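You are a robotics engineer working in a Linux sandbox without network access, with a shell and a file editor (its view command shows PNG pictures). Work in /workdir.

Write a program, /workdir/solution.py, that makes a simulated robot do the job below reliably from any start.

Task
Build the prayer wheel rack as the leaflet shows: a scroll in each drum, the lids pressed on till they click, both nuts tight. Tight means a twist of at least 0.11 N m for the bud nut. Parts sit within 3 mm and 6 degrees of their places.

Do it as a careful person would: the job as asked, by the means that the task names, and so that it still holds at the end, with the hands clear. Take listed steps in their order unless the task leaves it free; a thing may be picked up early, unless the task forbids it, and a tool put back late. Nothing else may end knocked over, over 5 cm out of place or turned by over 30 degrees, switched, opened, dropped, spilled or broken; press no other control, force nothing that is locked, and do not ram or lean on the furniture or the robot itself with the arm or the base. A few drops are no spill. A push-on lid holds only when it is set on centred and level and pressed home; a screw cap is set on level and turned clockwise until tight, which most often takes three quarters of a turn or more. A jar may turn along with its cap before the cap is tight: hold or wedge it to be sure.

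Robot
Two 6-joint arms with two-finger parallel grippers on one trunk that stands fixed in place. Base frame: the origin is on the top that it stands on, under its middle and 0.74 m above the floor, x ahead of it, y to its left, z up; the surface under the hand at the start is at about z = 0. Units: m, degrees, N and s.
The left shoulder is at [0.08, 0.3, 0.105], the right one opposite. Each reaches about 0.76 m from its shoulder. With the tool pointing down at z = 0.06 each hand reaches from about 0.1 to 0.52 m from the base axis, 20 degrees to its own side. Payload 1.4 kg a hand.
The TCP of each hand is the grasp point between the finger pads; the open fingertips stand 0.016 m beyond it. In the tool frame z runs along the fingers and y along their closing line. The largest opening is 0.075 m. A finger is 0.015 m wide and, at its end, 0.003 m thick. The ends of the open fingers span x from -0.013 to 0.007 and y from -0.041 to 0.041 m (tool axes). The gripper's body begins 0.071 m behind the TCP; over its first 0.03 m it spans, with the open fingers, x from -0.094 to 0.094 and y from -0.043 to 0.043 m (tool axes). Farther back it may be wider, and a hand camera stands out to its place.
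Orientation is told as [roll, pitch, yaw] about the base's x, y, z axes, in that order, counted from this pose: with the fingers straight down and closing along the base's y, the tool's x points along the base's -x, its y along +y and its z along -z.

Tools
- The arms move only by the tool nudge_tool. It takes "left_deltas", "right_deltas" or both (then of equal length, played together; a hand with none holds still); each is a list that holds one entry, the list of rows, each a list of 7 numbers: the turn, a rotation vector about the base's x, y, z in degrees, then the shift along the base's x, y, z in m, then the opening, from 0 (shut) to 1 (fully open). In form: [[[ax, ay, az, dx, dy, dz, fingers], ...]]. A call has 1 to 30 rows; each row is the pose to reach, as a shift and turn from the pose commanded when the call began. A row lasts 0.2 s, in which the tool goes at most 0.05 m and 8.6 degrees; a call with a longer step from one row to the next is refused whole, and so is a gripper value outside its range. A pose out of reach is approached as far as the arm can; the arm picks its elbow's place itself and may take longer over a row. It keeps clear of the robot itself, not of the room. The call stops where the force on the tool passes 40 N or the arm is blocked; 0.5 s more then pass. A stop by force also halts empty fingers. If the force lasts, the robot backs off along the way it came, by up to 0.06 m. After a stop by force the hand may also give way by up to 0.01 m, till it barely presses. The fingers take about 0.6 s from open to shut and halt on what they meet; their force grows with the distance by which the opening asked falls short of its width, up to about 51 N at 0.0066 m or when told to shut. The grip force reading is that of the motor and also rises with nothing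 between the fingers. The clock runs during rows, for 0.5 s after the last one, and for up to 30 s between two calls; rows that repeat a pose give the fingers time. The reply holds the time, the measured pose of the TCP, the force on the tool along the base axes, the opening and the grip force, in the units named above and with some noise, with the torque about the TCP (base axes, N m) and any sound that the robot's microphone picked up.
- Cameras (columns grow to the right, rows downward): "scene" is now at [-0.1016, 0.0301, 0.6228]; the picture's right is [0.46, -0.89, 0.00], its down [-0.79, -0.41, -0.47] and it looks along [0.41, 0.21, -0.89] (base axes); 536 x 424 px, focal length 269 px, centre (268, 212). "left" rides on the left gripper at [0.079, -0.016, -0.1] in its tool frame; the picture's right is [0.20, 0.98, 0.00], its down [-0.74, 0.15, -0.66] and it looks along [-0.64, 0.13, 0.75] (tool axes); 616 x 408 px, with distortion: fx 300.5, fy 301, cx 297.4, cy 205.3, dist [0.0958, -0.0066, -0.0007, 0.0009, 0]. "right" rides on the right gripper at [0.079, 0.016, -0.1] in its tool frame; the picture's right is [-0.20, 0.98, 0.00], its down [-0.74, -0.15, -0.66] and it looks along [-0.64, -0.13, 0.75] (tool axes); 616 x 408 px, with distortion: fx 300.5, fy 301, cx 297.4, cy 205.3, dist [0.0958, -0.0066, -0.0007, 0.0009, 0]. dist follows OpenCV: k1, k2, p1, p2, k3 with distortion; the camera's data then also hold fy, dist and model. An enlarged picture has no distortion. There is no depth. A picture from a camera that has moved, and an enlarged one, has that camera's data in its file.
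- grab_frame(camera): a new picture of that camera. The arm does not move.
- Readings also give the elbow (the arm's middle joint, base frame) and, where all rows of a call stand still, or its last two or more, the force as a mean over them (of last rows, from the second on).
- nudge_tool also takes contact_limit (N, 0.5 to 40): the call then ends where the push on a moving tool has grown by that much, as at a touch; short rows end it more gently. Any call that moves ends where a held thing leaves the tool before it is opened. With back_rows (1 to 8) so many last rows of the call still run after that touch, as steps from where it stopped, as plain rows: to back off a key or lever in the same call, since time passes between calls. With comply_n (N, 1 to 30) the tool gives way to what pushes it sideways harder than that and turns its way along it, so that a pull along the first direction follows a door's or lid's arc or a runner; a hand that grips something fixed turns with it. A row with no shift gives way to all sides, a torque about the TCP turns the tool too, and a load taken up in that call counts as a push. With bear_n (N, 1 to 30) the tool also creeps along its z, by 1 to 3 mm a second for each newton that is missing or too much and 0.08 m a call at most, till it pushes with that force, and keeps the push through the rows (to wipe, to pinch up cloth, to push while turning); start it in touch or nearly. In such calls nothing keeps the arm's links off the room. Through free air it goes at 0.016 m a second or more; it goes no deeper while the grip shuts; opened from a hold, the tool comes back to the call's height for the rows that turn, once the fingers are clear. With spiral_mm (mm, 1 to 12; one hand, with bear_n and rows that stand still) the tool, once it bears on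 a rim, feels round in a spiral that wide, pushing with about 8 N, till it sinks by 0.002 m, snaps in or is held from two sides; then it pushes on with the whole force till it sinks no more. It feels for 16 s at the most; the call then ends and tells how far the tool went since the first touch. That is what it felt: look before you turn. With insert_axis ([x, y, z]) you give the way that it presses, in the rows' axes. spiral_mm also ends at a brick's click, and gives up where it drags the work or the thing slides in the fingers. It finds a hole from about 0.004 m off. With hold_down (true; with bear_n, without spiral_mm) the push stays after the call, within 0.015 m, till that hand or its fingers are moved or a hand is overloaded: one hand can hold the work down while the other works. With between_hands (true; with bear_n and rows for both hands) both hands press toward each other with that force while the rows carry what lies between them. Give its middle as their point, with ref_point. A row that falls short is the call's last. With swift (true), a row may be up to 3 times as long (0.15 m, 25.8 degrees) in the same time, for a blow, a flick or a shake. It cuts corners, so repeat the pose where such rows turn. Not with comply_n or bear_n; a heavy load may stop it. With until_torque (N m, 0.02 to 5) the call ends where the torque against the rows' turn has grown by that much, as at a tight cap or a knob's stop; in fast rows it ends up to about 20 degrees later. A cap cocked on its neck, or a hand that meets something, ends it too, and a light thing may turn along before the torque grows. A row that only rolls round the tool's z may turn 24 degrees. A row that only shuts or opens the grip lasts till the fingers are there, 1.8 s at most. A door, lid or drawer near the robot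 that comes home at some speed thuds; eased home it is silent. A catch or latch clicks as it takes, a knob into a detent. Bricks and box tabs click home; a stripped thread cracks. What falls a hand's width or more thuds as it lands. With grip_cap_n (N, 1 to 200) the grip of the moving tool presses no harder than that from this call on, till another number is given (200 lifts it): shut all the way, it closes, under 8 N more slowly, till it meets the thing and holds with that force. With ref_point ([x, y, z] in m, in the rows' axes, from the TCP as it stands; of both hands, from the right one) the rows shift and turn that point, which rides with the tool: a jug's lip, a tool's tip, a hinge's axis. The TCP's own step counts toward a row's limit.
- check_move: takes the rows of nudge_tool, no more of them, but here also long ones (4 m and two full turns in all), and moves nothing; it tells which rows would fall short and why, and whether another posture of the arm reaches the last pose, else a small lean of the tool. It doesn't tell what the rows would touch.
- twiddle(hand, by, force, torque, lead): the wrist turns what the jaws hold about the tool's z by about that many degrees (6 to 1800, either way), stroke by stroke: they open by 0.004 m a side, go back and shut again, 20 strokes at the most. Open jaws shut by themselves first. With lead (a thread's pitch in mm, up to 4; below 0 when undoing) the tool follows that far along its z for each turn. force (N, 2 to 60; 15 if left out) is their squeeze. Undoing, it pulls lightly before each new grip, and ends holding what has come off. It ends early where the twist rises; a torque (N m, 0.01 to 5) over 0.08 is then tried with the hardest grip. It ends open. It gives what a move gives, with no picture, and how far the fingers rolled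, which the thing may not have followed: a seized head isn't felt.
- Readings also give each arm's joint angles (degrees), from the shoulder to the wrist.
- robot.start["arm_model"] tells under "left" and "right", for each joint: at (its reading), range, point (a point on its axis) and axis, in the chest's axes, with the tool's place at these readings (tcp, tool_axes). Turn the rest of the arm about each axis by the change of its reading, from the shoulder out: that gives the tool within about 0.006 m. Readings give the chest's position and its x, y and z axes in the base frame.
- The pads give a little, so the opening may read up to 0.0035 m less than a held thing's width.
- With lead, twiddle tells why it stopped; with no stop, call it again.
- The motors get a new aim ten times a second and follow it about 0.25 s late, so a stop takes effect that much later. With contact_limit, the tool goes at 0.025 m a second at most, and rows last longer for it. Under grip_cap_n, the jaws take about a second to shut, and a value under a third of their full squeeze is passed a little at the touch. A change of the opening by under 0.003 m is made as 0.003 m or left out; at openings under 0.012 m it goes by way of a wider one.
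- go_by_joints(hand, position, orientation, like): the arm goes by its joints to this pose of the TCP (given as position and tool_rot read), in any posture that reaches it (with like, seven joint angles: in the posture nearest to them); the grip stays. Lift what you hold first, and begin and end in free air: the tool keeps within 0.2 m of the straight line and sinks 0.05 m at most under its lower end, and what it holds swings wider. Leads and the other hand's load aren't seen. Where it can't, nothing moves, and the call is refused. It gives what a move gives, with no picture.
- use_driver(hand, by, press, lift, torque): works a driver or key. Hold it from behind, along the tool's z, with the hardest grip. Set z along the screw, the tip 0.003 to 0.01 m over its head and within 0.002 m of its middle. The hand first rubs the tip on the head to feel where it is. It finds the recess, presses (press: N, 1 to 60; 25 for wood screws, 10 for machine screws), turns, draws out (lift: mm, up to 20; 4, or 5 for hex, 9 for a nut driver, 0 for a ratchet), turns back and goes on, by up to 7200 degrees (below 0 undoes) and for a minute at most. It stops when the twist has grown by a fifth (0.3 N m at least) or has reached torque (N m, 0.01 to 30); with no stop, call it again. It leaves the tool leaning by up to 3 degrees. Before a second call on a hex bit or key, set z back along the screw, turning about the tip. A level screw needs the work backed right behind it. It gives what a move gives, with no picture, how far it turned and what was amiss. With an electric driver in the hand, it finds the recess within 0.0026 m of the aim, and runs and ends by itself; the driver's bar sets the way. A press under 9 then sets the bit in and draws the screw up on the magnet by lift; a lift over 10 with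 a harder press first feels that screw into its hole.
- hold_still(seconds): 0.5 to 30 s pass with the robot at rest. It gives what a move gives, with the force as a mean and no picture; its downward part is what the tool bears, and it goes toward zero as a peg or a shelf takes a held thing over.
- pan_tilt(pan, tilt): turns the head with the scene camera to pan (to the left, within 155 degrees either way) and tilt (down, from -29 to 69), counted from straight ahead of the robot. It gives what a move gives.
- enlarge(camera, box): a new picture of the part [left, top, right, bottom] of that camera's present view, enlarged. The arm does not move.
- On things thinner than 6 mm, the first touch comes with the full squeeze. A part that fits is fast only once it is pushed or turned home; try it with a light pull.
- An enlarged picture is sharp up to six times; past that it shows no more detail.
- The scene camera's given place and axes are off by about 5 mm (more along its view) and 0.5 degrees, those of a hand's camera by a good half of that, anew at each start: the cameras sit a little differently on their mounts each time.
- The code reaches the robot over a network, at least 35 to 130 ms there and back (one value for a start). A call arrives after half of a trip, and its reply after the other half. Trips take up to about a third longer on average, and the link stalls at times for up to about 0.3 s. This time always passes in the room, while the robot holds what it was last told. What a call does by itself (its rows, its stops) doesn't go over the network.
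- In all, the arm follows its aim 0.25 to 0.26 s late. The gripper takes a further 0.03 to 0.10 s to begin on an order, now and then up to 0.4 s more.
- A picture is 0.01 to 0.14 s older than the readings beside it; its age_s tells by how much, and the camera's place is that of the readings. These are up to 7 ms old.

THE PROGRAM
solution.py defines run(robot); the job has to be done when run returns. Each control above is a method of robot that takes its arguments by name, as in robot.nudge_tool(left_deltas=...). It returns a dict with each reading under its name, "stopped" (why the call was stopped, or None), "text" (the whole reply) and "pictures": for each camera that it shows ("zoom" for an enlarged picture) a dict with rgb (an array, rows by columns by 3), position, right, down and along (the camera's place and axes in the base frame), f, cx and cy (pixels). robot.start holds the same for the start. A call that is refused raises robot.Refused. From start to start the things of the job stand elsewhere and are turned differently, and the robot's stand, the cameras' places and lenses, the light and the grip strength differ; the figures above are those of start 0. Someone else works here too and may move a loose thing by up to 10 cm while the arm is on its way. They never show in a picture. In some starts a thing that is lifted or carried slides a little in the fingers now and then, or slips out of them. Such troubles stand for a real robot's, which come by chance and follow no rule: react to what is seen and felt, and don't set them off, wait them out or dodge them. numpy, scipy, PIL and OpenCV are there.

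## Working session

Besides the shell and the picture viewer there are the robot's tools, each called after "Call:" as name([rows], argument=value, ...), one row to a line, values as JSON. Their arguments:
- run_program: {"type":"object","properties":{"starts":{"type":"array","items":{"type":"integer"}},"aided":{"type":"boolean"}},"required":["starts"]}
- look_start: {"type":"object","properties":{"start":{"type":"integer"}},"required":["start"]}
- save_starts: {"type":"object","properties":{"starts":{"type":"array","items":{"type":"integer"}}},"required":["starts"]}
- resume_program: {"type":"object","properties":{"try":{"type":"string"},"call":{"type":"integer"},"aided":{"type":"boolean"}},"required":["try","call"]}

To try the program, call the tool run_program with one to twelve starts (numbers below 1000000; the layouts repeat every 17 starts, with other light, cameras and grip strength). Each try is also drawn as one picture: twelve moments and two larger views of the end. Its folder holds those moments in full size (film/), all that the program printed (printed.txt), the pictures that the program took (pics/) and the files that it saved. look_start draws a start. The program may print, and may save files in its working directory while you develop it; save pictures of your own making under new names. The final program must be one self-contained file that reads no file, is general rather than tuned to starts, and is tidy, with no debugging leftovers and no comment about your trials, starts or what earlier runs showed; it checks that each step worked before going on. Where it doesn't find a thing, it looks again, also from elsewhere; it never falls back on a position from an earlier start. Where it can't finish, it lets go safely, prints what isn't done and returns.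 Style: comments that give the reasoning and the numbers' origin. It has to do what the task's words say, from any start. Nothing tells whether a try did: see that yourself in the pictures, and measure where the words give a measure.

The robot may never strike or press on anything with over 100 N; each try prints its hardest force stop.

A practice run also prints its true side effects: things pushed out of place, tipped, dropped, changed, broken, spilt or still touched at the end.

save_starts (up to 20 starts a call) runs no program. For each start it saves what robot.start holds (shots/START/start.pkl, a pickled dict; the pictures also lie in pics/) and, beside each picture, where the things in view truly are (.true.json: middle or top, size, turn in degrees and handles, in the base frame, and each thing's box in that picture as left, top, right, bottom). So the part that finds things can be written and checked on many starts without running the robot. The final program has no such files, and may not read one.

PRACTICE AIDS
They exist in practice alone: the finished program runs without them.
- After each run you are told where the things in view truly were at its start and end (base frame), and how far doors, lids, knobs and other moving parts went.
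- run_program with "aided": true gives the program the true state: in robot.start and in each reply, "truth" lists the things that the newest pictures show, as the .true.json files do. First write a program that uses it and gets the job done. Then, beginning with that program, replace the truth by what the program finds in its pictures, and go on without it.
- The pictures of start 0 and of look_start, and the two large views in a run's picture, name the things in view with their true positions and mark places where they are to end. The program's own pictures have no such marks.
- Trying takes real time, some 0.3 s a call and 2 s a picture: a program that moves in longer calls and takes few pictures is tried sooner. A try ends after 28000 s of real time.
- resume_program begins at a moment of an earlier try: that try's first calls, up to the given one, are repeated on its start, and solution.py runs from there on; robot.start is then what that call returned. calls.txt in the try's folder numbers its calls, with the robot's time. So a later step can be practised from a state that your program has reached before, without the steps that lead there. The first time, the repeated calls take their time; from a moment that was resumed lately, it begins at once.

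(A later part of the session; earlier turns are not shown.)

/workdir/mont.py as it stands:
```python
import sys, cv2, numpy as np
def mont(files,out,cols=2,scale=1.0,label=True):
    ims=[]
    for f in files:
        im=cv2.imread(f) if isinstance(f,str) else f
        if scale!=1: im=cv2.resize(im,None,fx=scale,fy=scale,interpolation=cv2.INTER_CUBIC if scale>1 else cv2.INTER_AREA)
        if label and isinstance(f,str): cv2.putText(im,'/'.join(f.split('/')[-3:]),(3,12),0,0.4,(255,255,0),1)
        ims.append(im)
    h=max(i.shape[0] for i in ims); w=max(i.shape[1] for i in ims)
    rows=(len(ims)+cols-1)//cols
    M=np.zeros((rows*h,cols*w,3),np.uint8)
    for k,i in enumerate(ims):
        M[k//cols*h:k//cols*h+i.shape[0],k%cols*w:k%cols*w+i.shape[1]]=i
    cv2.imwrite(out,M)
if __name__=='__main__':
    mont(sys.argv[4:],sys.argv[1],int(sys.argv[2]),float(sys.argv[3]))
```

View /tmp/m.png

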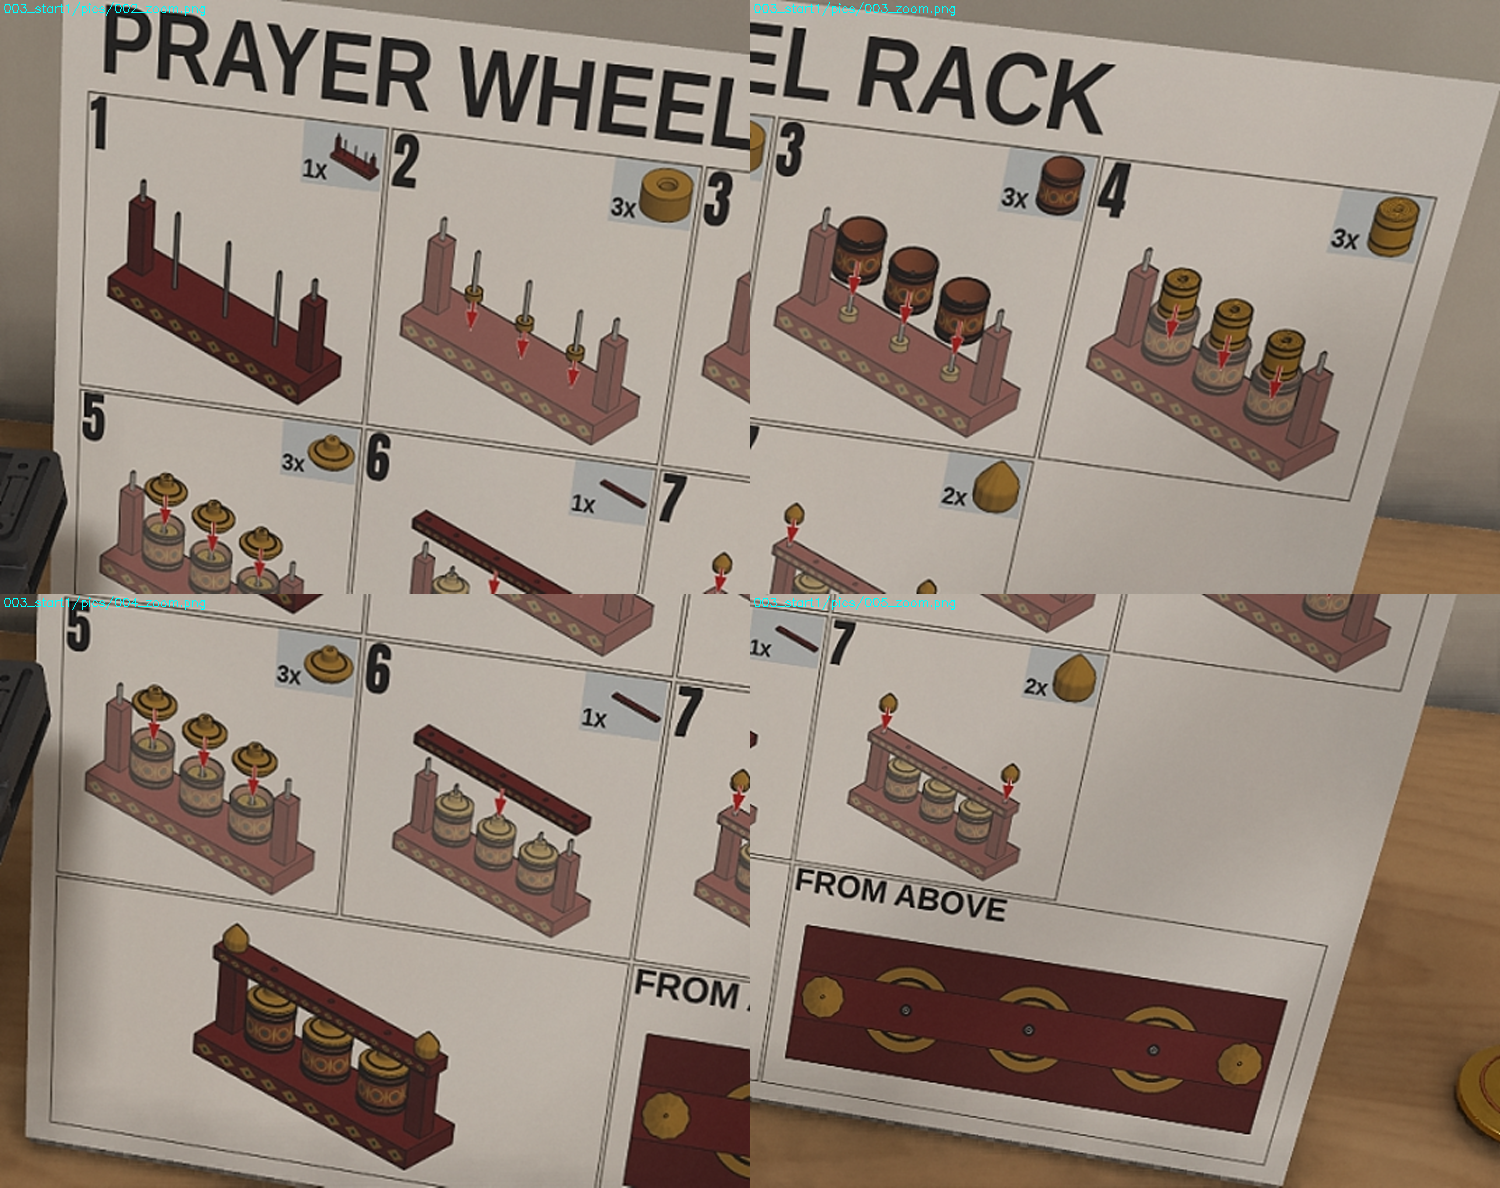

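View /tmp/m2.png

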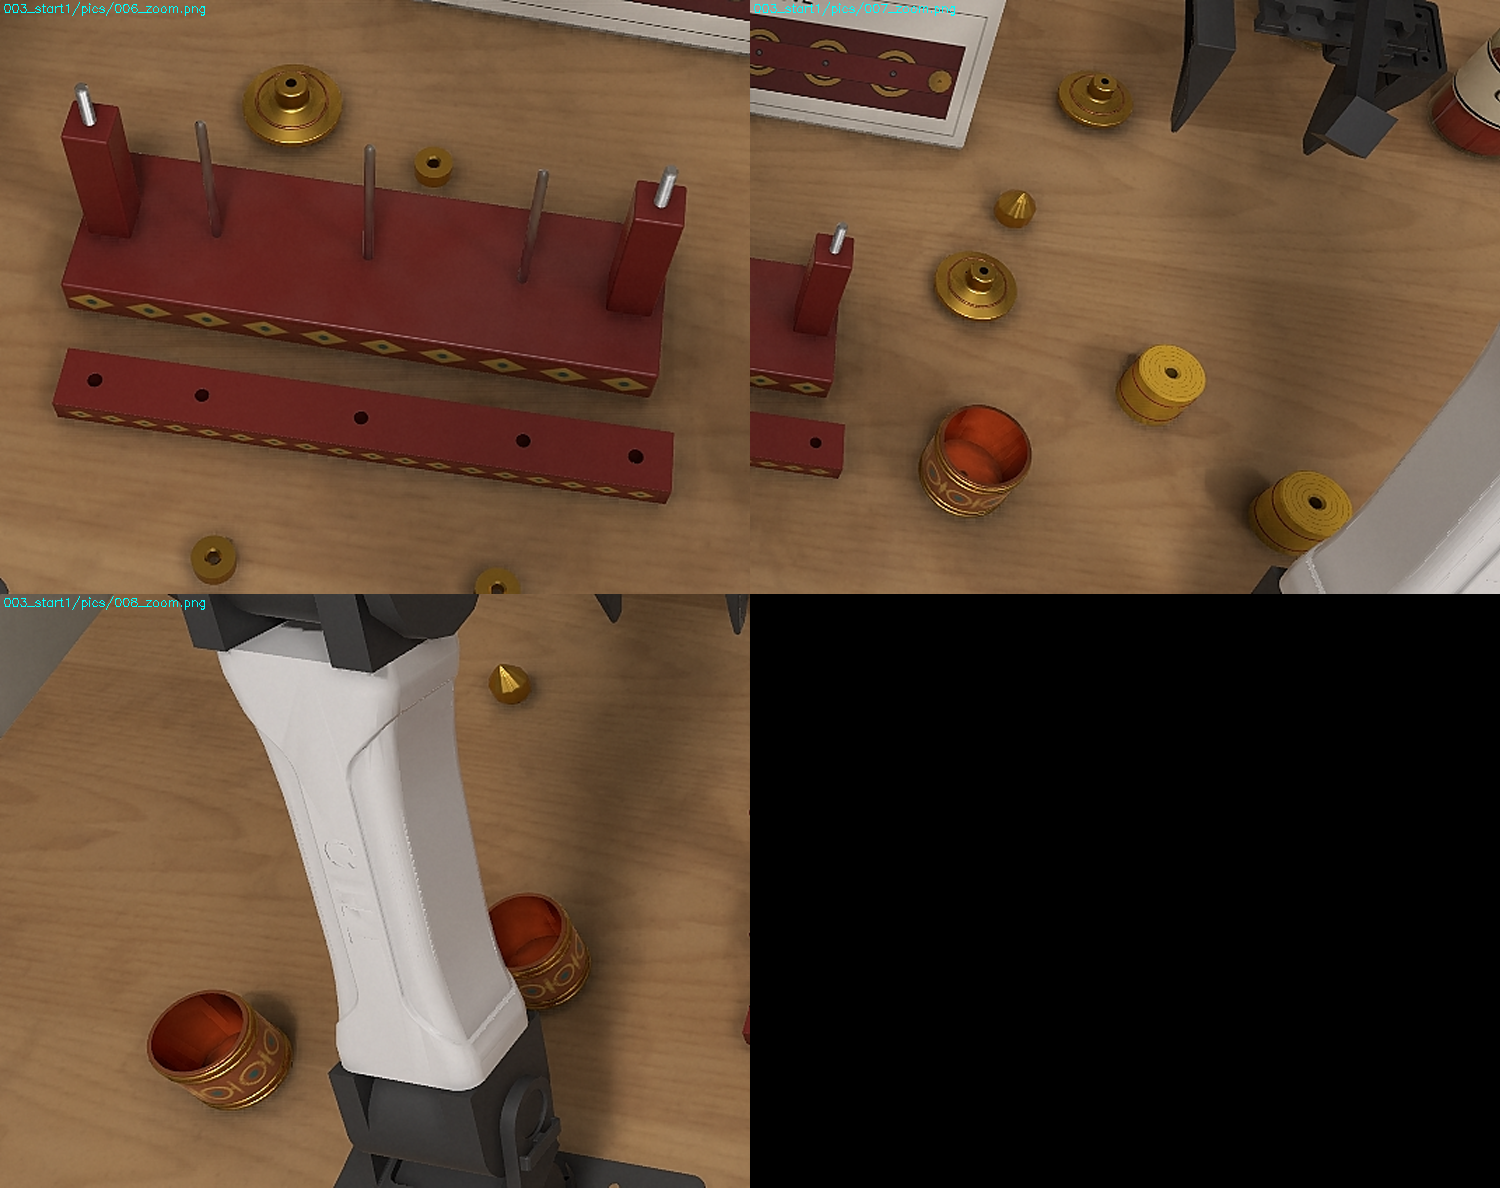

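View /workdir/runs/003_start1/film.png

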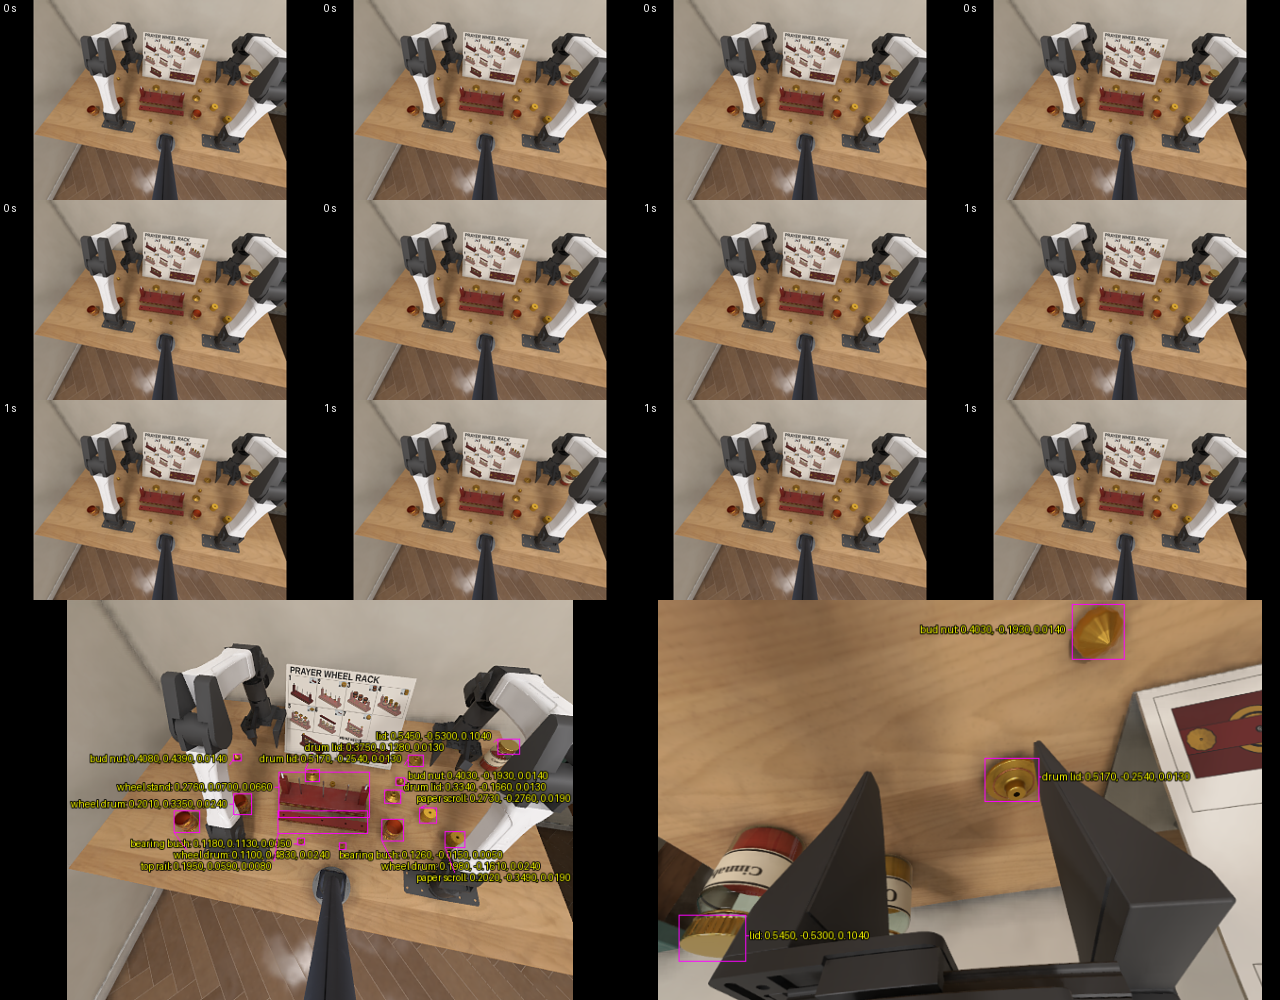

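```bash
cd /workdir; python3 - <<'EOF'
import pickle, cv2, json, numpy as np
from mont import mont
ims=[]
for s in range(17):
    d=pickle.load(open(f'shots/{s}/start.pkl','rb'))
    im=cv2.cvtColor(d['pictures']['scene']['rgb'],cv2.COLOR_RGB2BGR)[:340].copy()
    cv2.putText(im,str(s),(5,25),0,0.8,(0,255,255),2)
    ims.append(im)
mont(ims[:9],'/tmp/m.png',3); mont(ims[9:],'/tmp/m2.png',3)
for s in range(17):
    T={}
    for c in ('scene','left','right'):
        for t in json.load(open(f'shots/{s}/pics/000_{c}.true.json'))['things']:
            T[(t['name'],tuple(t['centre']))]=t
    d=pickle.load(open(f'shots/{s}/start.pkl','rb'))
    print(s, d['head pan, tilt'], d['pictures']['scene']['f'], d['pictures']['left']['f'], d['arm_model']['left']['point'][0])
    for n in sorted(set(k[0] for k in T)):
        print('   ',n,[ (t['centre'][0],t['centre'][1])+((t['yaw'],) if n in('wheel stand','top rail') else ()) for k,t in T.items() if k[0]==n], set(tuple(t['size']) for k,t in T.items() if k[0]==n))
EOF
```

```text
0 [27.3, 62.3] 268.9 300.5 [0.06, 0.3, -0.0409]
    bearing bush [(0.42, 0.344), (0.226, 0.627), (0.141, 0.05)] {(0.02, 0.02, 0.009)}
    bud nut [(0.338, 0.68), (0.239, -0.127)] {(0.026, 0.026, 0.027)}
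    drum lid [(0.347, 0.053), (0.342, -0.09)] {(0.054, 0.051, 0.026)}
    lid [(0.545, -0.33)] {(0.058, 0.057, 0.015)}
    paper scroll [(0.186, 0.436), (0.396, -0.169), (0.128, -0.022)] {(0.039, 0.039, 0.037)}
    top rail [(0.193, 0.238, -94.0)] {(0.29, 0.03, 0.015)}
    wheel drum [(0.221, 0.556), (0.128, 0.564), (0.039, 0.089)] {(0.052, 0.051, 0.048)}
    wheel stand [(0.3, 0.317, -86.0)] {(0.29, 0.084, 0.132)}
1 [10.5, 59.5] 218.3 300.5 [0.06, 0.3, -0.0409]
    bearing bush [(0.118, 0.113), (0.126, -0.015)] {(0.02, 0.02, 0.009)}
    bud nut [(0.408, 0.439), (0.403, -0.193)] {(0.026, 0.026, 0.027)}
    drum lid [(0.375, 0.128), (0.334, -0.166), (0.517, -0.254)] {(0.054, 0.051, 0.026)}
    lid [(0.545, -0.53)] {(0.058, 0.057, 0.015)}
    paper scroll [(0.401, 0.543), (0.273, -0.276), (0.202, -0.349)] {(0.039, 0.039, 0.037)}
    top rail [(0.195, 0.059, -89.0)] {(0.29, 0.03, 0.015)}
    wheel drum [(0.201, 0.335), (0.11, 0.483), (0.198, -0.161)] {(0.052, 0.051, 0.048)}
    wheel stand [(0.276, 0.07, -90.0)] {(0.29, 0.084, 0.132)}
2 [-31.2, 62.6] 202.3 300.5 [0.06, 0.3, -0.0409]
    bearing bush [(0.08, -0.088), (0.374, 0.187), (0.412, -0.23)] {(0.02, 0.02, 0.009)}
    bud nut [(0.315, 0.106)] {(0.026, 0.026, 0.027)}
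    drum lid [(0.184, 0.106), (0.037, -0.56), (0.163, -0.574)] {(0.054, 0.051, 0.026)}
    leaflet [(0.575, -0.248)] {(0.42, 0.193, 0.265)}
    paper scroll [(0.398, -0.124), (0.334, -0.604), (0.317, -0.43)] {(0.039, 0.039, 0.037)}
    top rail [(0.202, -0.236, -85.0)] {(0.29, 0.03, 0.015)}
    wheel drum [(0.129, -0.163), (0.242, -0.011), (0.349, -0.507)] {(0.052, 0.051, 0.048)}
    wheel stand [(0.29, -0.23, -90.0)] {(0.29, 0.084, 0.132)}
3 [-29.8, 61.0] 250.7 300.5 [0.06, 0.3, -0.0409]
    bearing bush [(0.376, -0.192), (0.435, -0.002), (0.171, -0.484)] {(0.02, 0.02, 0.009)}
    bud nut [(0.057, -0.061), (0.15, -0.672)] {(0.026, 0.026, 0.027)}
    drum lid [(0.171, 0.084), (0.357, -0.587), (0.252, -0.664)] {(0.054, 0.051, 0.026)}
    paper scroll [(0.342, 0.115), (0.096, -0.165), (0.409, -0.489)] {(0.039, 0.039, 0.037)}
    top rail [(0.207, -0.225, -95.0)] {(0.29, 0.03, 0.015)}
    wheel drum [(0.355, -0.027), (0.469, -0.187), (0.101, -0.489)] {(0.052, 0.051, 0.048)}
    wheel stand [(0.297, -0.235, -90.0)] {(0.29, 0.084, 0.132)}
4 [-24.1, 53.0] 204.8 300.5 [0.06, 0.3, -0.0409]
    bearing bush [(0.387, -0.111)] {(0.02, 0.02, 0.009)}
    beeswax tin [(0.194, 0.421)] {(0.08, 0.08, 0.07)}
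    bud nut [(0.243, -0.036)] {(0.026, 0.026, 0.027)}
    drum lid [(0.077, -0.058), (0.658, -0.226), (0.571, -0.5)] {(0.054, 0.051, 0.026)}
    leaflet [(0.539, 0.107)] {(0.42, 0.193, 0.265)}
    lid [(0.194, 0.421)] {(0.086, 0.084, 0.016)}
    paper scroll [(0.074, 0.072), (0.301, -0.39), (0.48, -0.173)] {(0.039, 0.039, 0.037)}
    top rail [(0.31, -0.276, 136.0)] {(0.29, 0.03, 0.015)}
    wheel drum [(0.16, -0.015), (0.013, -0.175), (0.752, -0.379)] {(0.052, 0.051, 0.048)}
    wheel stand [(0.362, -0.205, -47.0)] {(0.29, 0.084, 0.132)}
5 [21.1, 54.4] 228.7 300.5 [0.06, 0.3, -0.0409]
    bearing bush [(0.088, 0.557), (0.147, 0.295)] {(0.02, 0.02, 0.009)}
    bud nut [(0.453, 0.036)] {(0.026, 0.026, 0.027)}
    cinnabar jar [(0.545, -0.33)] {(0.068, 0.068, 0.108)}
    drum lid [(0.27, 0.631), (0.13, 0.101), (0.315, 0.045)] {(0.054, 0.051, 0.026)}
    lid [(0.545, -0.33)] {(0.058, 0.057, 0.015)}
    paper scroll [(0.208, 0.711), (0.205, -0.241), (0.17, -0.13)] {(0.039, 0.039, 0.037)}
    top rail [(0.197, 0.27, -90.0)] {(0.29, 0.03, 0.015)}
    wheel drum [(0.385, 0.46), (0.249, 0.497), (0.258, -0.152)] {(0.052, 0.051, 0.048)}
    wheel stand [(0.296, 0.26, -87.0)] {(0.29, 0.084, 0.132)}
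6 [20.8, 57.5] 261.0 300.5 [0.06, 0.3, -0.0409]
    bearing bush [(0.409, 0.413), (0.386, 0.272), (0.218, -0.292)] {(0.02, 0.02, 0.009)}
    bud nut [(0.222, 0.677), (0.222, 0.041)] {(0.026, 0.026, 0.027)}
    drum lid [(0.402, 0.347), (0.269, -0.084), (0.102, 0.016)] {(0.054, 0.051, 0.026)}
    paper scroll [(0.332, 0.558), (0.098, -0.084), (0.527, -0.006)] {(0.039, 0.039, 0.037)}
    top rail [(0.204, 0.269, -91.0)] {(0.29, 0.03, 0.015)}
    wheel drum [(0.136, 0.473), (0.152, 0.616), (0.134, 0.2)] {(0.052, 0.051, 0.048)}
    wheel stand [(0.286, 0.299, 88.0)] {(0.29, 0.084, 0.132)}
7 [10.6, 63.9] 266.7 300.5 [0.06, 0.3, -0.0409]
    bearing bush [(0.411, 0.181), (0.078, 0.11)] {(0.02, 0.02, 0.009)}
    bud nut [(0.2, 0.166), (0.409, -0.277)] {(0.026, 0.026, 0.027)}
    drum lid [(0.034, -0.114), (0.364, -0.136)] {(0.054, 0.051, 0.026)}
    lid [(0.635, -0.43), (0.545, -0.53)] {(0.058, 0.057, 0.015)}
    paper scroll [(0.355, 0.516), (0.096, -0.003), (0.389, -0.018)] {(0.039, 0.039, 0.037)}
    top rail [(0.198, -0.033, -86.0)] {(0.29, 0.03, 0.015)}
    wheel drum [(0.225, 0.287), (0.394, 0.416), (0.293, -0.256)] {(0.052, 0.051, 0.048)}
    wheel stand [(0.29, 0.07, -90.0)] {(0.29, 0.084, 0.132)}
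8 [-19.5, 60.3] 273.9 300.5 [0.06, 0.3, -0.0409]
    bearing bush [(0.43, -0.105), (0.404, -0.021), (0.505, -0.418)] {(0.02, 0.02, 0.009)}
    bud nut [(0.271, -0.112), (0.419, -0.426)] {(0.026, 0.026, 0.027)}
    drum lid [(0.257, 0.112), (0.684, -0.543), (0.652, -0.311)] {(0.054, 0.051, 0.026)}
    paper scroll [(0.029, -0.142), (0.583, -0.437), (0.513, -0.482)] {(0.039, 0.039, 0.037)}
    top rail [(0.275, -0.387, 10.0)] {(0.29, 0.03, 0.015)}
    wheel drum [(-0.072, -0.083), (0.179, -0.06), (0.668, -0.67)] {(0.052, 0.051, 0.048)}
    wheel stand [(0.44, -0.235, -49.0)] {(0.29, 0.084, 0.132)}
9 [6.5, 61.7] 229.4 300.5 [0.06, 0.3, -0.0409]
    bearing bush [(0.259, 0.327), (-0.002, 0.458), (0.206, -0.298)] {(0.02, 0.02, 0.009)}
    bud nut [(0.295, 0.422), (0.264, -0.186)] {(0.026, 0.026, 0.027)}
    drum lid [(0.157, 0.305), (0.297, -0.039), (0.392, -0.366)] {(0.054, 0.051, 0.026)}
    lid [(0.635, -0.43), (0.545, -0.53)] {(0.058, 0.057, 0.015)}
    ochre jar [(0.635, -0.43)] {(0.068, 0.068, 0.108)}
    paper scroll [(0.363, -0.201)] {(0.039, 0.039, 0.037)}
    top rail [(0.12, 0.077, 92.0)] {(0.29, 0.03, 0.015)}
    wheel drum [(0.452, 0.339), (0.119, -0.141)] {(0.052, 0.051, 0.048)}
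    wheel stand [(0.324, 0.155, -163.0)] {(0.29, 0.084, 0.132)}
10 [8.5, 58.3] 275.5 300.5 [0.06, 0.3, -0.0409]
    bearing bush [(0.292, 0.573), (0.15, 0.031)] {(0.02, 0.02, 0.009)}
    bud nut [(0.115, 0.134), (0.154, -0.119)] {(0.026, 0.026, 0.027)}
    drum lid [(0.314, 0.345), (0.371, -0.15), (0.304, -0.356)] {(0.054, 0.051, 0.026)}
    lid [(0.635, -0.43), (0.545, -0.53)] {(0.058, 0.057, 0.015)}
    paper scroll [(0.469, 0.323), (0.243, -0.247), (0.361, -0.256)] {(0.039, 0.039, 0.037)}
    top rail [(0.228, 0.056, -100.0)] {(0.29, 0.03, 0.015)}
    wheel drum [(0.231, 0.274), (0.223, -0.168)] {(0.052, 0.051, 0.048)}
    wheel stand [(0.335, 0.07, 89.0)] {(0.29, 0.084, 0.132)}
11 [-8.9, 55.2] 209.2 300.5 [0.06, 0.3, -0.0409]
    bearing bush [(0.138, -0.041), (0.374, 0.252), (0.452, -0.217)] {(0.02, 0.02, 0.009)}
    bud nut [(0.302, 0.167), (0.414, -0.469)] {(0.026, 0.026, 0.027)}
    drum lid [(0.41, 0.101), (0.089, -0.522), (0.444, -0.346)] {(0.054, 0.051, 0.026)}
    lid [(0.585, 0.51)] {(0.086, 0.084, 0.016)}
    paper scroll [(0.44, 0.256), (0.127, -0.13)] {(0.039, 0.039, 0.037)}
    top rail [(0.197, -0.03, -90.0)] {(0.29, 0.03, 0.015)}
    wheel drum [(0.327, 0.433), (0.44, 0.34), (0.277, -0.295)] {(0.052, 0.051, 0.048)}
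    wheel stand [(0.29, -0.03, -90.0)] {(0.29, 0.084, 0.132)}
12 [23.5, 52.2] 251.0 300.5 [0.06, 0.3, -0.0409]
    bearing bush [(0.141, 0.25)] {(0.02, 0.02, 0.009)}
    bud nut [(0.297, 0.63), (0.317, -0.018)] {(0.026, 0.026, 0.027)}
    cinnabar jar [(0.545, -0.33)] {(0.068, 0.068, 0.108)}
    drum lid [(0.184, 0.752), (0.448, -0.001), (0.142, 0.05)] {(0.054, 0.051, 0.026)}
    lid [(0.545, -0.33)] {(0.058, 0.057, 0.015)}
    paper scroll [(0.123, 0.468), (0.198, -0.131), (0.288, -0.169)] {(0.039, 0.039, 0.037)}
    top rail [(0.21, 0.279, -89.0)] {(0.29, 0.03, 0.015)}
    wheel drum [(0.13, 0.555), (0.27, 0.534), (0.366, 0.06)] {(0.052, 0.051, 0.048)}
    wheel stand [(0.325, 0.311, -74.0)] {(0.29, 0.084, 0.132)}
13 [-36.4, 54.2] 246.0 300.5 [0.06, 0.3, -0.0409]
    bearing bush [(0.228, 0.029), (0.179, -0.156), (0.264, -0.529)] {(0.02, 0.02, 0.009)}
    bud nut [(0.437, -0.033), (0.295, -0.675)] {(0.026, 0.026, 0.027)}
    drum lid [(0.374, -0.12), (0.292, -0.858), (0.176, -0.621)] {(0.054, 0.051, 0.026)}
    lid [(0.585, 0.21)] {(0.086, 0.084, 0.016)}
    paper scroll [(0.149, 0.108), (0.048, -0.786)] {(0.039, 0.039, 0.037)}
    top rail [(0.382, -0.334, 79.0)] {(0.29, 0.03, 0.015)}
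    wheel drum [(0.06, -0.133), (0.307, 0.103), (0.201, -0.706)] {(0.052, 0.051, 0.048)}
    wheel stand [(0.254, -0.301, -90.0)] {(0.29, 0.084, 0.132)}
14 [29.7, 59.1] 218.6 300.5 [0.06, 0.3, -0.0409]
    bearing bush [(0.408, 0.277), (0.335, -0.044)] {(0.02, 0.02, 0.009)}
    bud nut [(0.21, 0.524), (0.076, 0.12)] {(0.026, 0.026, 0.027)}
    drum lid [(0.164, 0.659), (0.427, 0.152), (0.284, -0.11)] {(0.054, 0.051, 0.026)}
    lid [(0.545, -0.33)] {(0.058, 0.057, 0.015)}
    paper scroll [(0.141, 0.776), (0.489, -0.169), (0.283, 0.067)] {(0.039, 0.039, 0.037)}
    top rail [(0.173, 0.295, 75.0)] {(0.29, 0.03, 0.015)}
    wheel drum [(0.441, 0.518), (0.066, 0.503), (0.185, -0.156)] {(0.052, 0.051, 0.048)}
    wheel stand [(0.29, 0.27, -90.0)] {(0.29, 0.084, 0.132)}
15 [-10.9, 60.2] 273.8 300.5 [0.06, 0.3, -0.0409]
    bearing bush [(0.193, -0.055), (0.323, 0.079), (0.176, -0.128)] {(0.02, 0.02, 0.009)}
    bud nut [(0.313, 0.02), (0.567, -0.316)] {(0.026, 0.026, 0.027)}
    drum lid [(0.242, -0.019), (0.403, -0.039), (0.536, -0.389)] {(0.054, 0.051, 0.026)}
    paper scroll [(0.005, 0.161), (0.355, -0.483), (0.627, -0.549)] {(0.039, 0.039, 0.037)}
    top rail [(0.28, -0.303, -18.0)] {(0.29, 0.03, 0.015)}
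    wheel drum [(0.121, 0.048), (0.079, -0.059), (0.659, -0.18)] {(0.052, 0.051, 0.048)}
    wheel stand [(0.386, -0.192, -45.0)] {(0.29, 0.084, 0.132)}
16 [-21.0, 54.0] 250.9 300.5 [0.06, 0.3, -0.0409]
    bearing bush [(0.358, -0.074), (0.273, -0.042), (0.63, -0.291)] {(0.02, 0.02, 0.009)}
    bud nut [(0.265, -0.358), (0.792, -0.472)] {(0.026, 0.026, 0.027)}
    drum lid [(0.248, 0.018), (0.539, -0.471), (0.653, -0.432)] {(0.054, 0.051, 0.026)}
    paper scroll [(0.057, -0.125), (0.333, -0.37), (0.462, -0.521)] {(0.039, 0.039, 0.037)}
    top rail [(0.381, -0.28, -45.0)] {(0.29, 0.03, 0.015)}
    wheel drum [(0.185, -0.052), (0.428, -0.05), (0.708, -0.567)] {(0.052, 0.051, 0.048)}
    wheel stand [(0.456, -0.239, -47.0)] {(0.29, 0.084, 0.132)}
```

View /tmp/m.png

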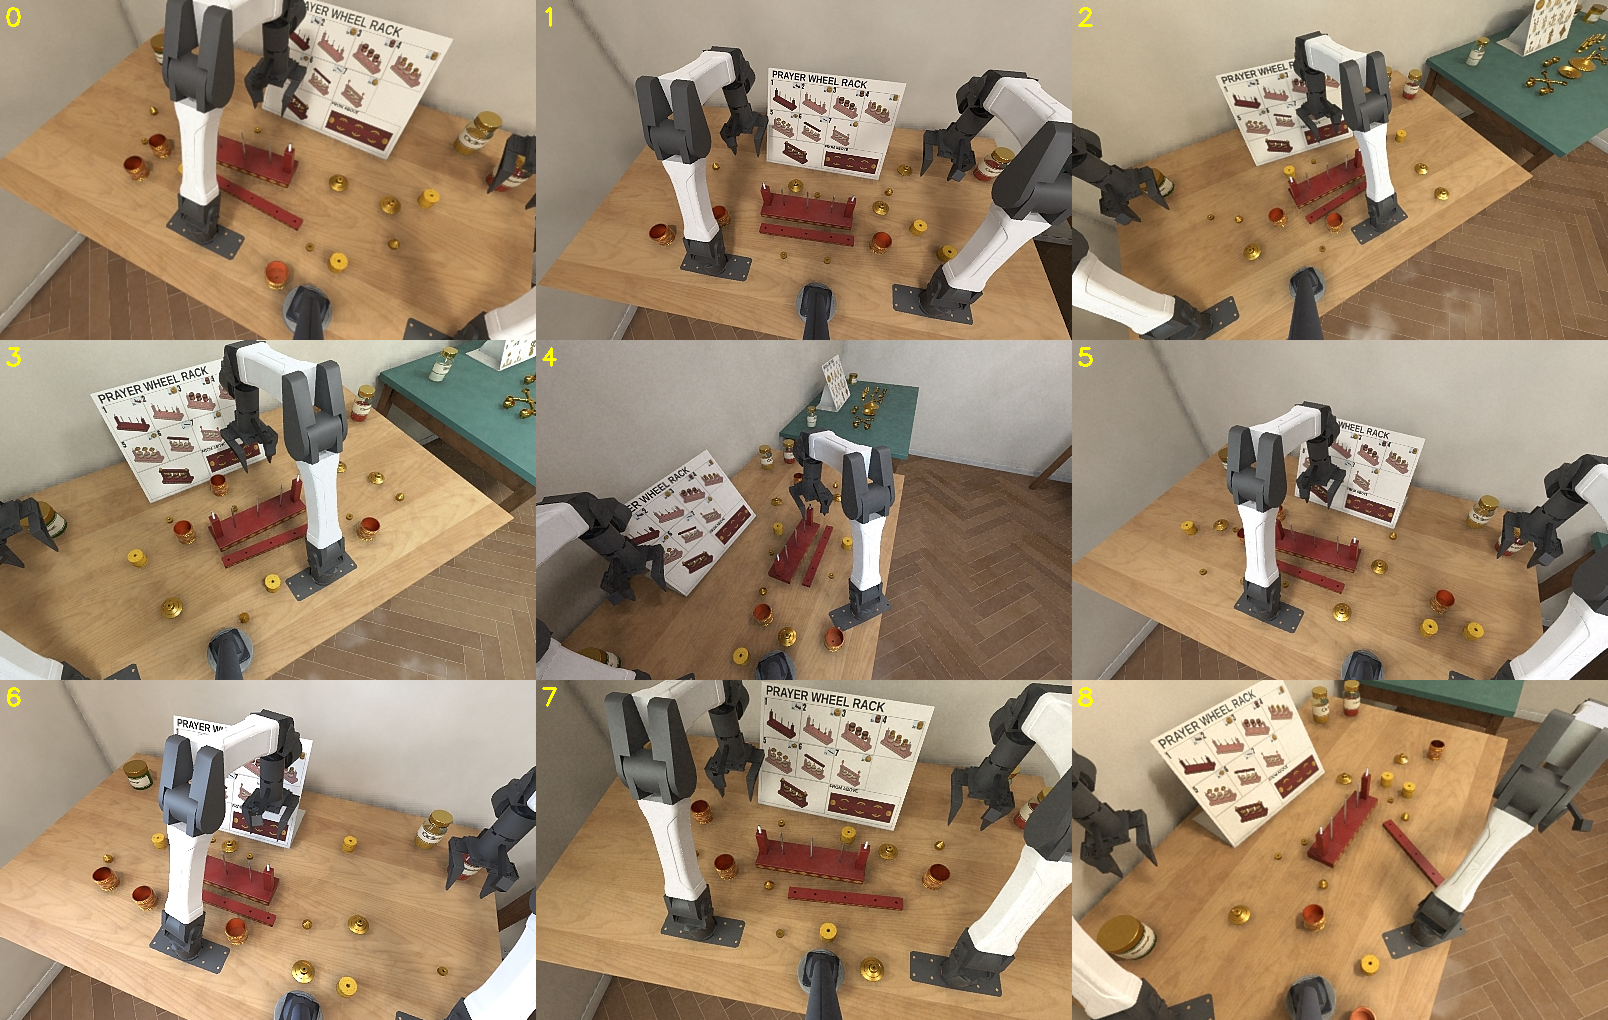

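View /tmp/m2.png

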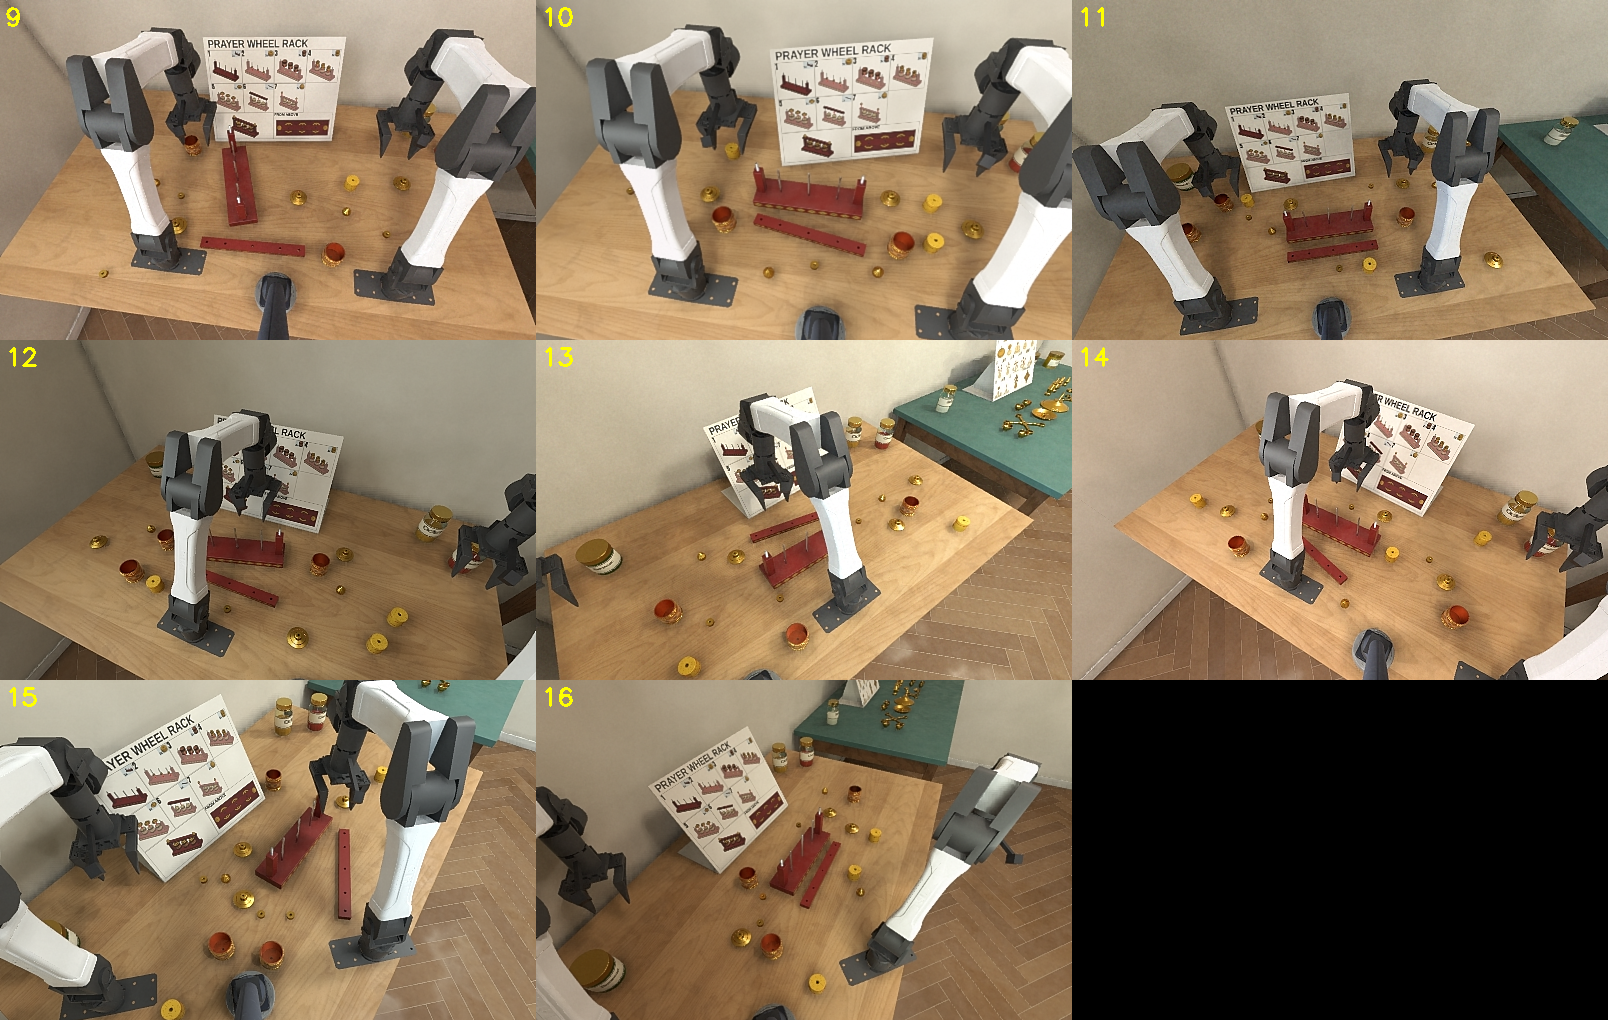

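```bash
cd /workdir; cat > solution.py <<'EOF'
import numpy as np, time, os, sys
def run(robot):
    print(os.getcwd(), os.listdir('.'), os.cpu_count())
    def mv(rows, **k):
        t=time.time()
        r=robot.nudge_tool(left_deltas=[rows], **k)
        print(rows[-1], len(rows), k, '->', r['clock'], r['left_position'], r['left_tool_rot'], r['left_ft_force'], r['left_joint angles'], r['stopped'], list(r['pictures']), round(time.time()-t,2))
        return r
    r=mv([[0,0,0,0,0,0,1]])
    print(r['text']); print(r.keys())
    r=mv([[0,0,0,-0.03*i,0,0.01*i,1] for i in range(1,4)])
    print(r['text'])
    r=mv([[0,0,0,0,0,0,1]]*3)
    print(r['text'])
    for ax in range(3):
        for s in (1,1,1,1,1,1,-1,-1,-1,-1,-1,-1,-1,-1):
            row=[0,0,0,0,0,0,1]; row[3+ax]=0.001*s
            mv([row,row])
    r=robot.check_move(left_deltas=[[[0,0,0,0.1,0,0.05,1],[0,0,0,0.3,0,-0.1,1]]]); print(r['text'])
    r=robot.grab_frame(camera='left'); print(r['text']); print(r.keys())
    r=robot.hold_still(seconds=1); print(r['text'])
    r=robot.pan_tilt(pan=0,tilt=69); print(r['text'], list(r['pictures']))
    r=robot.go_by_joints(hand='left',position=[0.3,0.3,0.15],orientation=[0,-20,0]); print(r['text'])
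    r=robot.grab_frame(camera='scene')
EOF
```

```text
(no output)
```

Call:
run_program(starts=[1])

```text
start 1: the program ran to its end; ended at 51 s after 51 calls; force stops 0; side effects: none; picture: runs/004_start1/film.png
truly, at the start (base frame, m): wheel stand middle [0.276, 0.07, 0.066], turned -90.0 degrees; wheel drum middle [0.201, 0.335, 0.024], turned -49.0 degrees; paper scroll middle [0.401, 0.543, 0.019], turned 147.0 degrees; bearing bush middle [0.118, 0.113, 0.005], turned 10.0 degrees; wheel drum middle [0.11, 0.483, 0.024], turned 135.0 degrees; paper scroll middle [0.273, -0.276, 0.019], turned 119.0 degrees; bearing bush middle [0.126, -0.015, 0.005], turned -129.0 degrees; wheel drum middle [0.198, -0.161, 0.024], turned 4.0 degrees; paper scroll middle [0.202, -0.349, 0.019], turned 65.0 degrees; top rail middle [0.195, 0.059, 0.008], turned -89.0 degrees; drum lid middle [0.375, 0.128, 0.013], turned -180.0 degrees; drum lid middle [0.334, -0.166, 0.013], turned -34.0 degrees; drum lid middle [0.517, -0.254, 0.013], turned -170.0 degrees; bud nut middle [0.408, 0.439, 0.014], turned -23.0 degrees; bud nut middle [0.403, -0.193, 0.014], turned -98.0 degrees; lid middle [0.545, -0.53, 0.104], turned -90.0 degrees
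truly, at the end (base frame, m): wheel stand middle [0.276, 0.07, 0.066], turned -90.0 degrees; bearing bush middle [0.35, 0.047, 0.005], turned -91.0 degrees; wheel drum middle [0.201, 0.335, 0.024], turned -49.0 degrees; paper scroll middle [0.401, 0.543, 0.019], turned 147.0 degrees; bearing bush middle [0.118, 0.113, 0.005], turned 10.0 degrees; paper scroll middle [0.273, -0.276, 0.019], turned 119.0 degrees; bearing bush middle [0.126, -0.015, 0.005], turned -129.0 degrees; wheel drum middle [0.198, -0.161, 0.024], turned 4.0 degrees; paper scroll middle [0.202, -0.349, 0.019], turned 65.0 degrees; top rail middle [0.195, 0.059, 0.008], turned -89.0 degrees; drum lid middle [0.375, 0.128, 0.013], turned -180.0 degrees; drum lid middle [0.334, -0.166, 0.013], turned -34.0 degrees; drum lid middle [0.517, -0.254, 0.013], turned -170.0 degrees; bud nut middle [0.408, 0.439, 0.014], turned -23.0 degrees; bud nut middle [0.403, -0.193, 0.014], turned -98.0 degrees; lid middle [0.545, -0.53, 0.104], turned -90.0 degrees
ow 1: joint 4 at its end (1 is at the shoulder); short by 0.061 m and 0.0 degrees; no clear posture reaches the last pose from here; it does with the tool turned by [0.0, -30.0, 0.0] degrees about the base axes)
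taken
dict_keys(['stopped', 'text', 'taken', 'pictures'])
clock: 48.6
left_position: [0.3063, 0.2931, 0.1449]
left_tool_rot: [-0.8, 1.7, 0.2]
left_ft_force: [4.2, 0.2, 1.4]
left_mean force: [4.47, 0.4, 2.33]
left_torque: [-0.03, 0.04, -0.06]
left_gripper_width: 0.0751
left_gripper_force: 0.1
left_joint angles: [0.9, 5.6, 0.0, 94.5, 81.5, 89.1, 1.1]
left_elbow: [0.106, 0.299, 0.368]
right_position: [0.3988, -0.2937, 0.127]
right_tool_rot: [0.8, 1.2, -0.5]
right_ft_force: [-0.4, 0.5, 1.0]
right_mean force: [-0.03, 0.05, 0.13]
right_torque: [0.02, -0.02, 0.01]
right_gripper_width: 0.0751
right_gripper_force: 0.1
right_joint angles: [0.6, 26.3, 0.0, 71.9, 83.0, 89.2, 1.1]
right_elbow: [0.197, -0.2992, 0.3421]
chest position: [-0.0, -0.0001, 0.1049]
chest axes: [[1.0, 0.0, 0.0], [0.0, 1.0, 0.0], [0.0, 0.0, 1.0]]
head pan, tilt: [10.5, 59.5]
clock: 49.9
left_position: [0.3063, 0.2931, 0.1449]
left_tool_rot: [-0.8, 1.7, 0.2]
left_ft_force: [3.4, 0.8, 2.7]
left_torque: [0.01, 0.03, -0.04]
left_gripper_width: 0.0751
left_gripper_force: 0.2
left_joint angles: [0.9, 5.6, 0.0, 94.5, 81.5, 89.1, 1.1]
left_elbow: [0.106, 0.299, 0.368]
right_position: [0.3988, -0.2937, 0.127]
right_tool_rot: [0.8, 1.2, -0.5]
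right_ft_force: [0.5, 0.8, -0.3]
right_torque: [-0.01, 0.01, -0.03]
right_gripper_width: 0.0751
right_gripper_force: 0.1
right_joint angles: [0.6, 26.3, 0.0, 71.9, 83.0, 89.2, 1.1]
right_elbow: [0.197, -0.2992, 0.3421]
chest position: [-0.0, -0.0001, 0.1049]
chest axes: [[1.0, 0.0, 0.0], [0.0, 1.0, 0.0], [0.0, 0.0, 1.0]]
head pan, tilt: [0.0, 68.7] []
clock: 51.0
left_position: [0.2924, 0.2957, 0.1544]
left_tool_rot: [-0.9, -18.2, 0.6]
left_ft_force: [1.4, -1.1, 2.5]
left_torque: [-0.09, 0.12, 0.03]
left_gripper_width: 0.0751
left_gripper_force: 0.0
left_joint angles: [0.5, -15.5, 0.0, 110.9, 66.4, 89.5, 1.0]
left_elbow: [0.009, 0.2999, 0.359]
right_position: [0.3988, -0.2937, 0.127]
right_tool_rot: [0.8, 1.2, -0.5]
right_ft_force: [0.4, 0.3, 0.0]
right_torque: [-0.01, 0.0, -0.03]
right_gripper_width: 0.0751
right_gripper_force: 0.0
right_joint angles: [0.6, 26.3, 0.0, 71.9, 83.0, 89.2, 1.1]
right_elbow: [0.197, -0.2992, 0.3421]
chest position: [-0.0, -0.0001, 0.1049]
chest axes: [[1.0, 0.0, 0.0], [0.0, 1.0, 0.0], [0.0, 0.0, 1.0]]
head pan, tilt: [0.0, 68.7]
```

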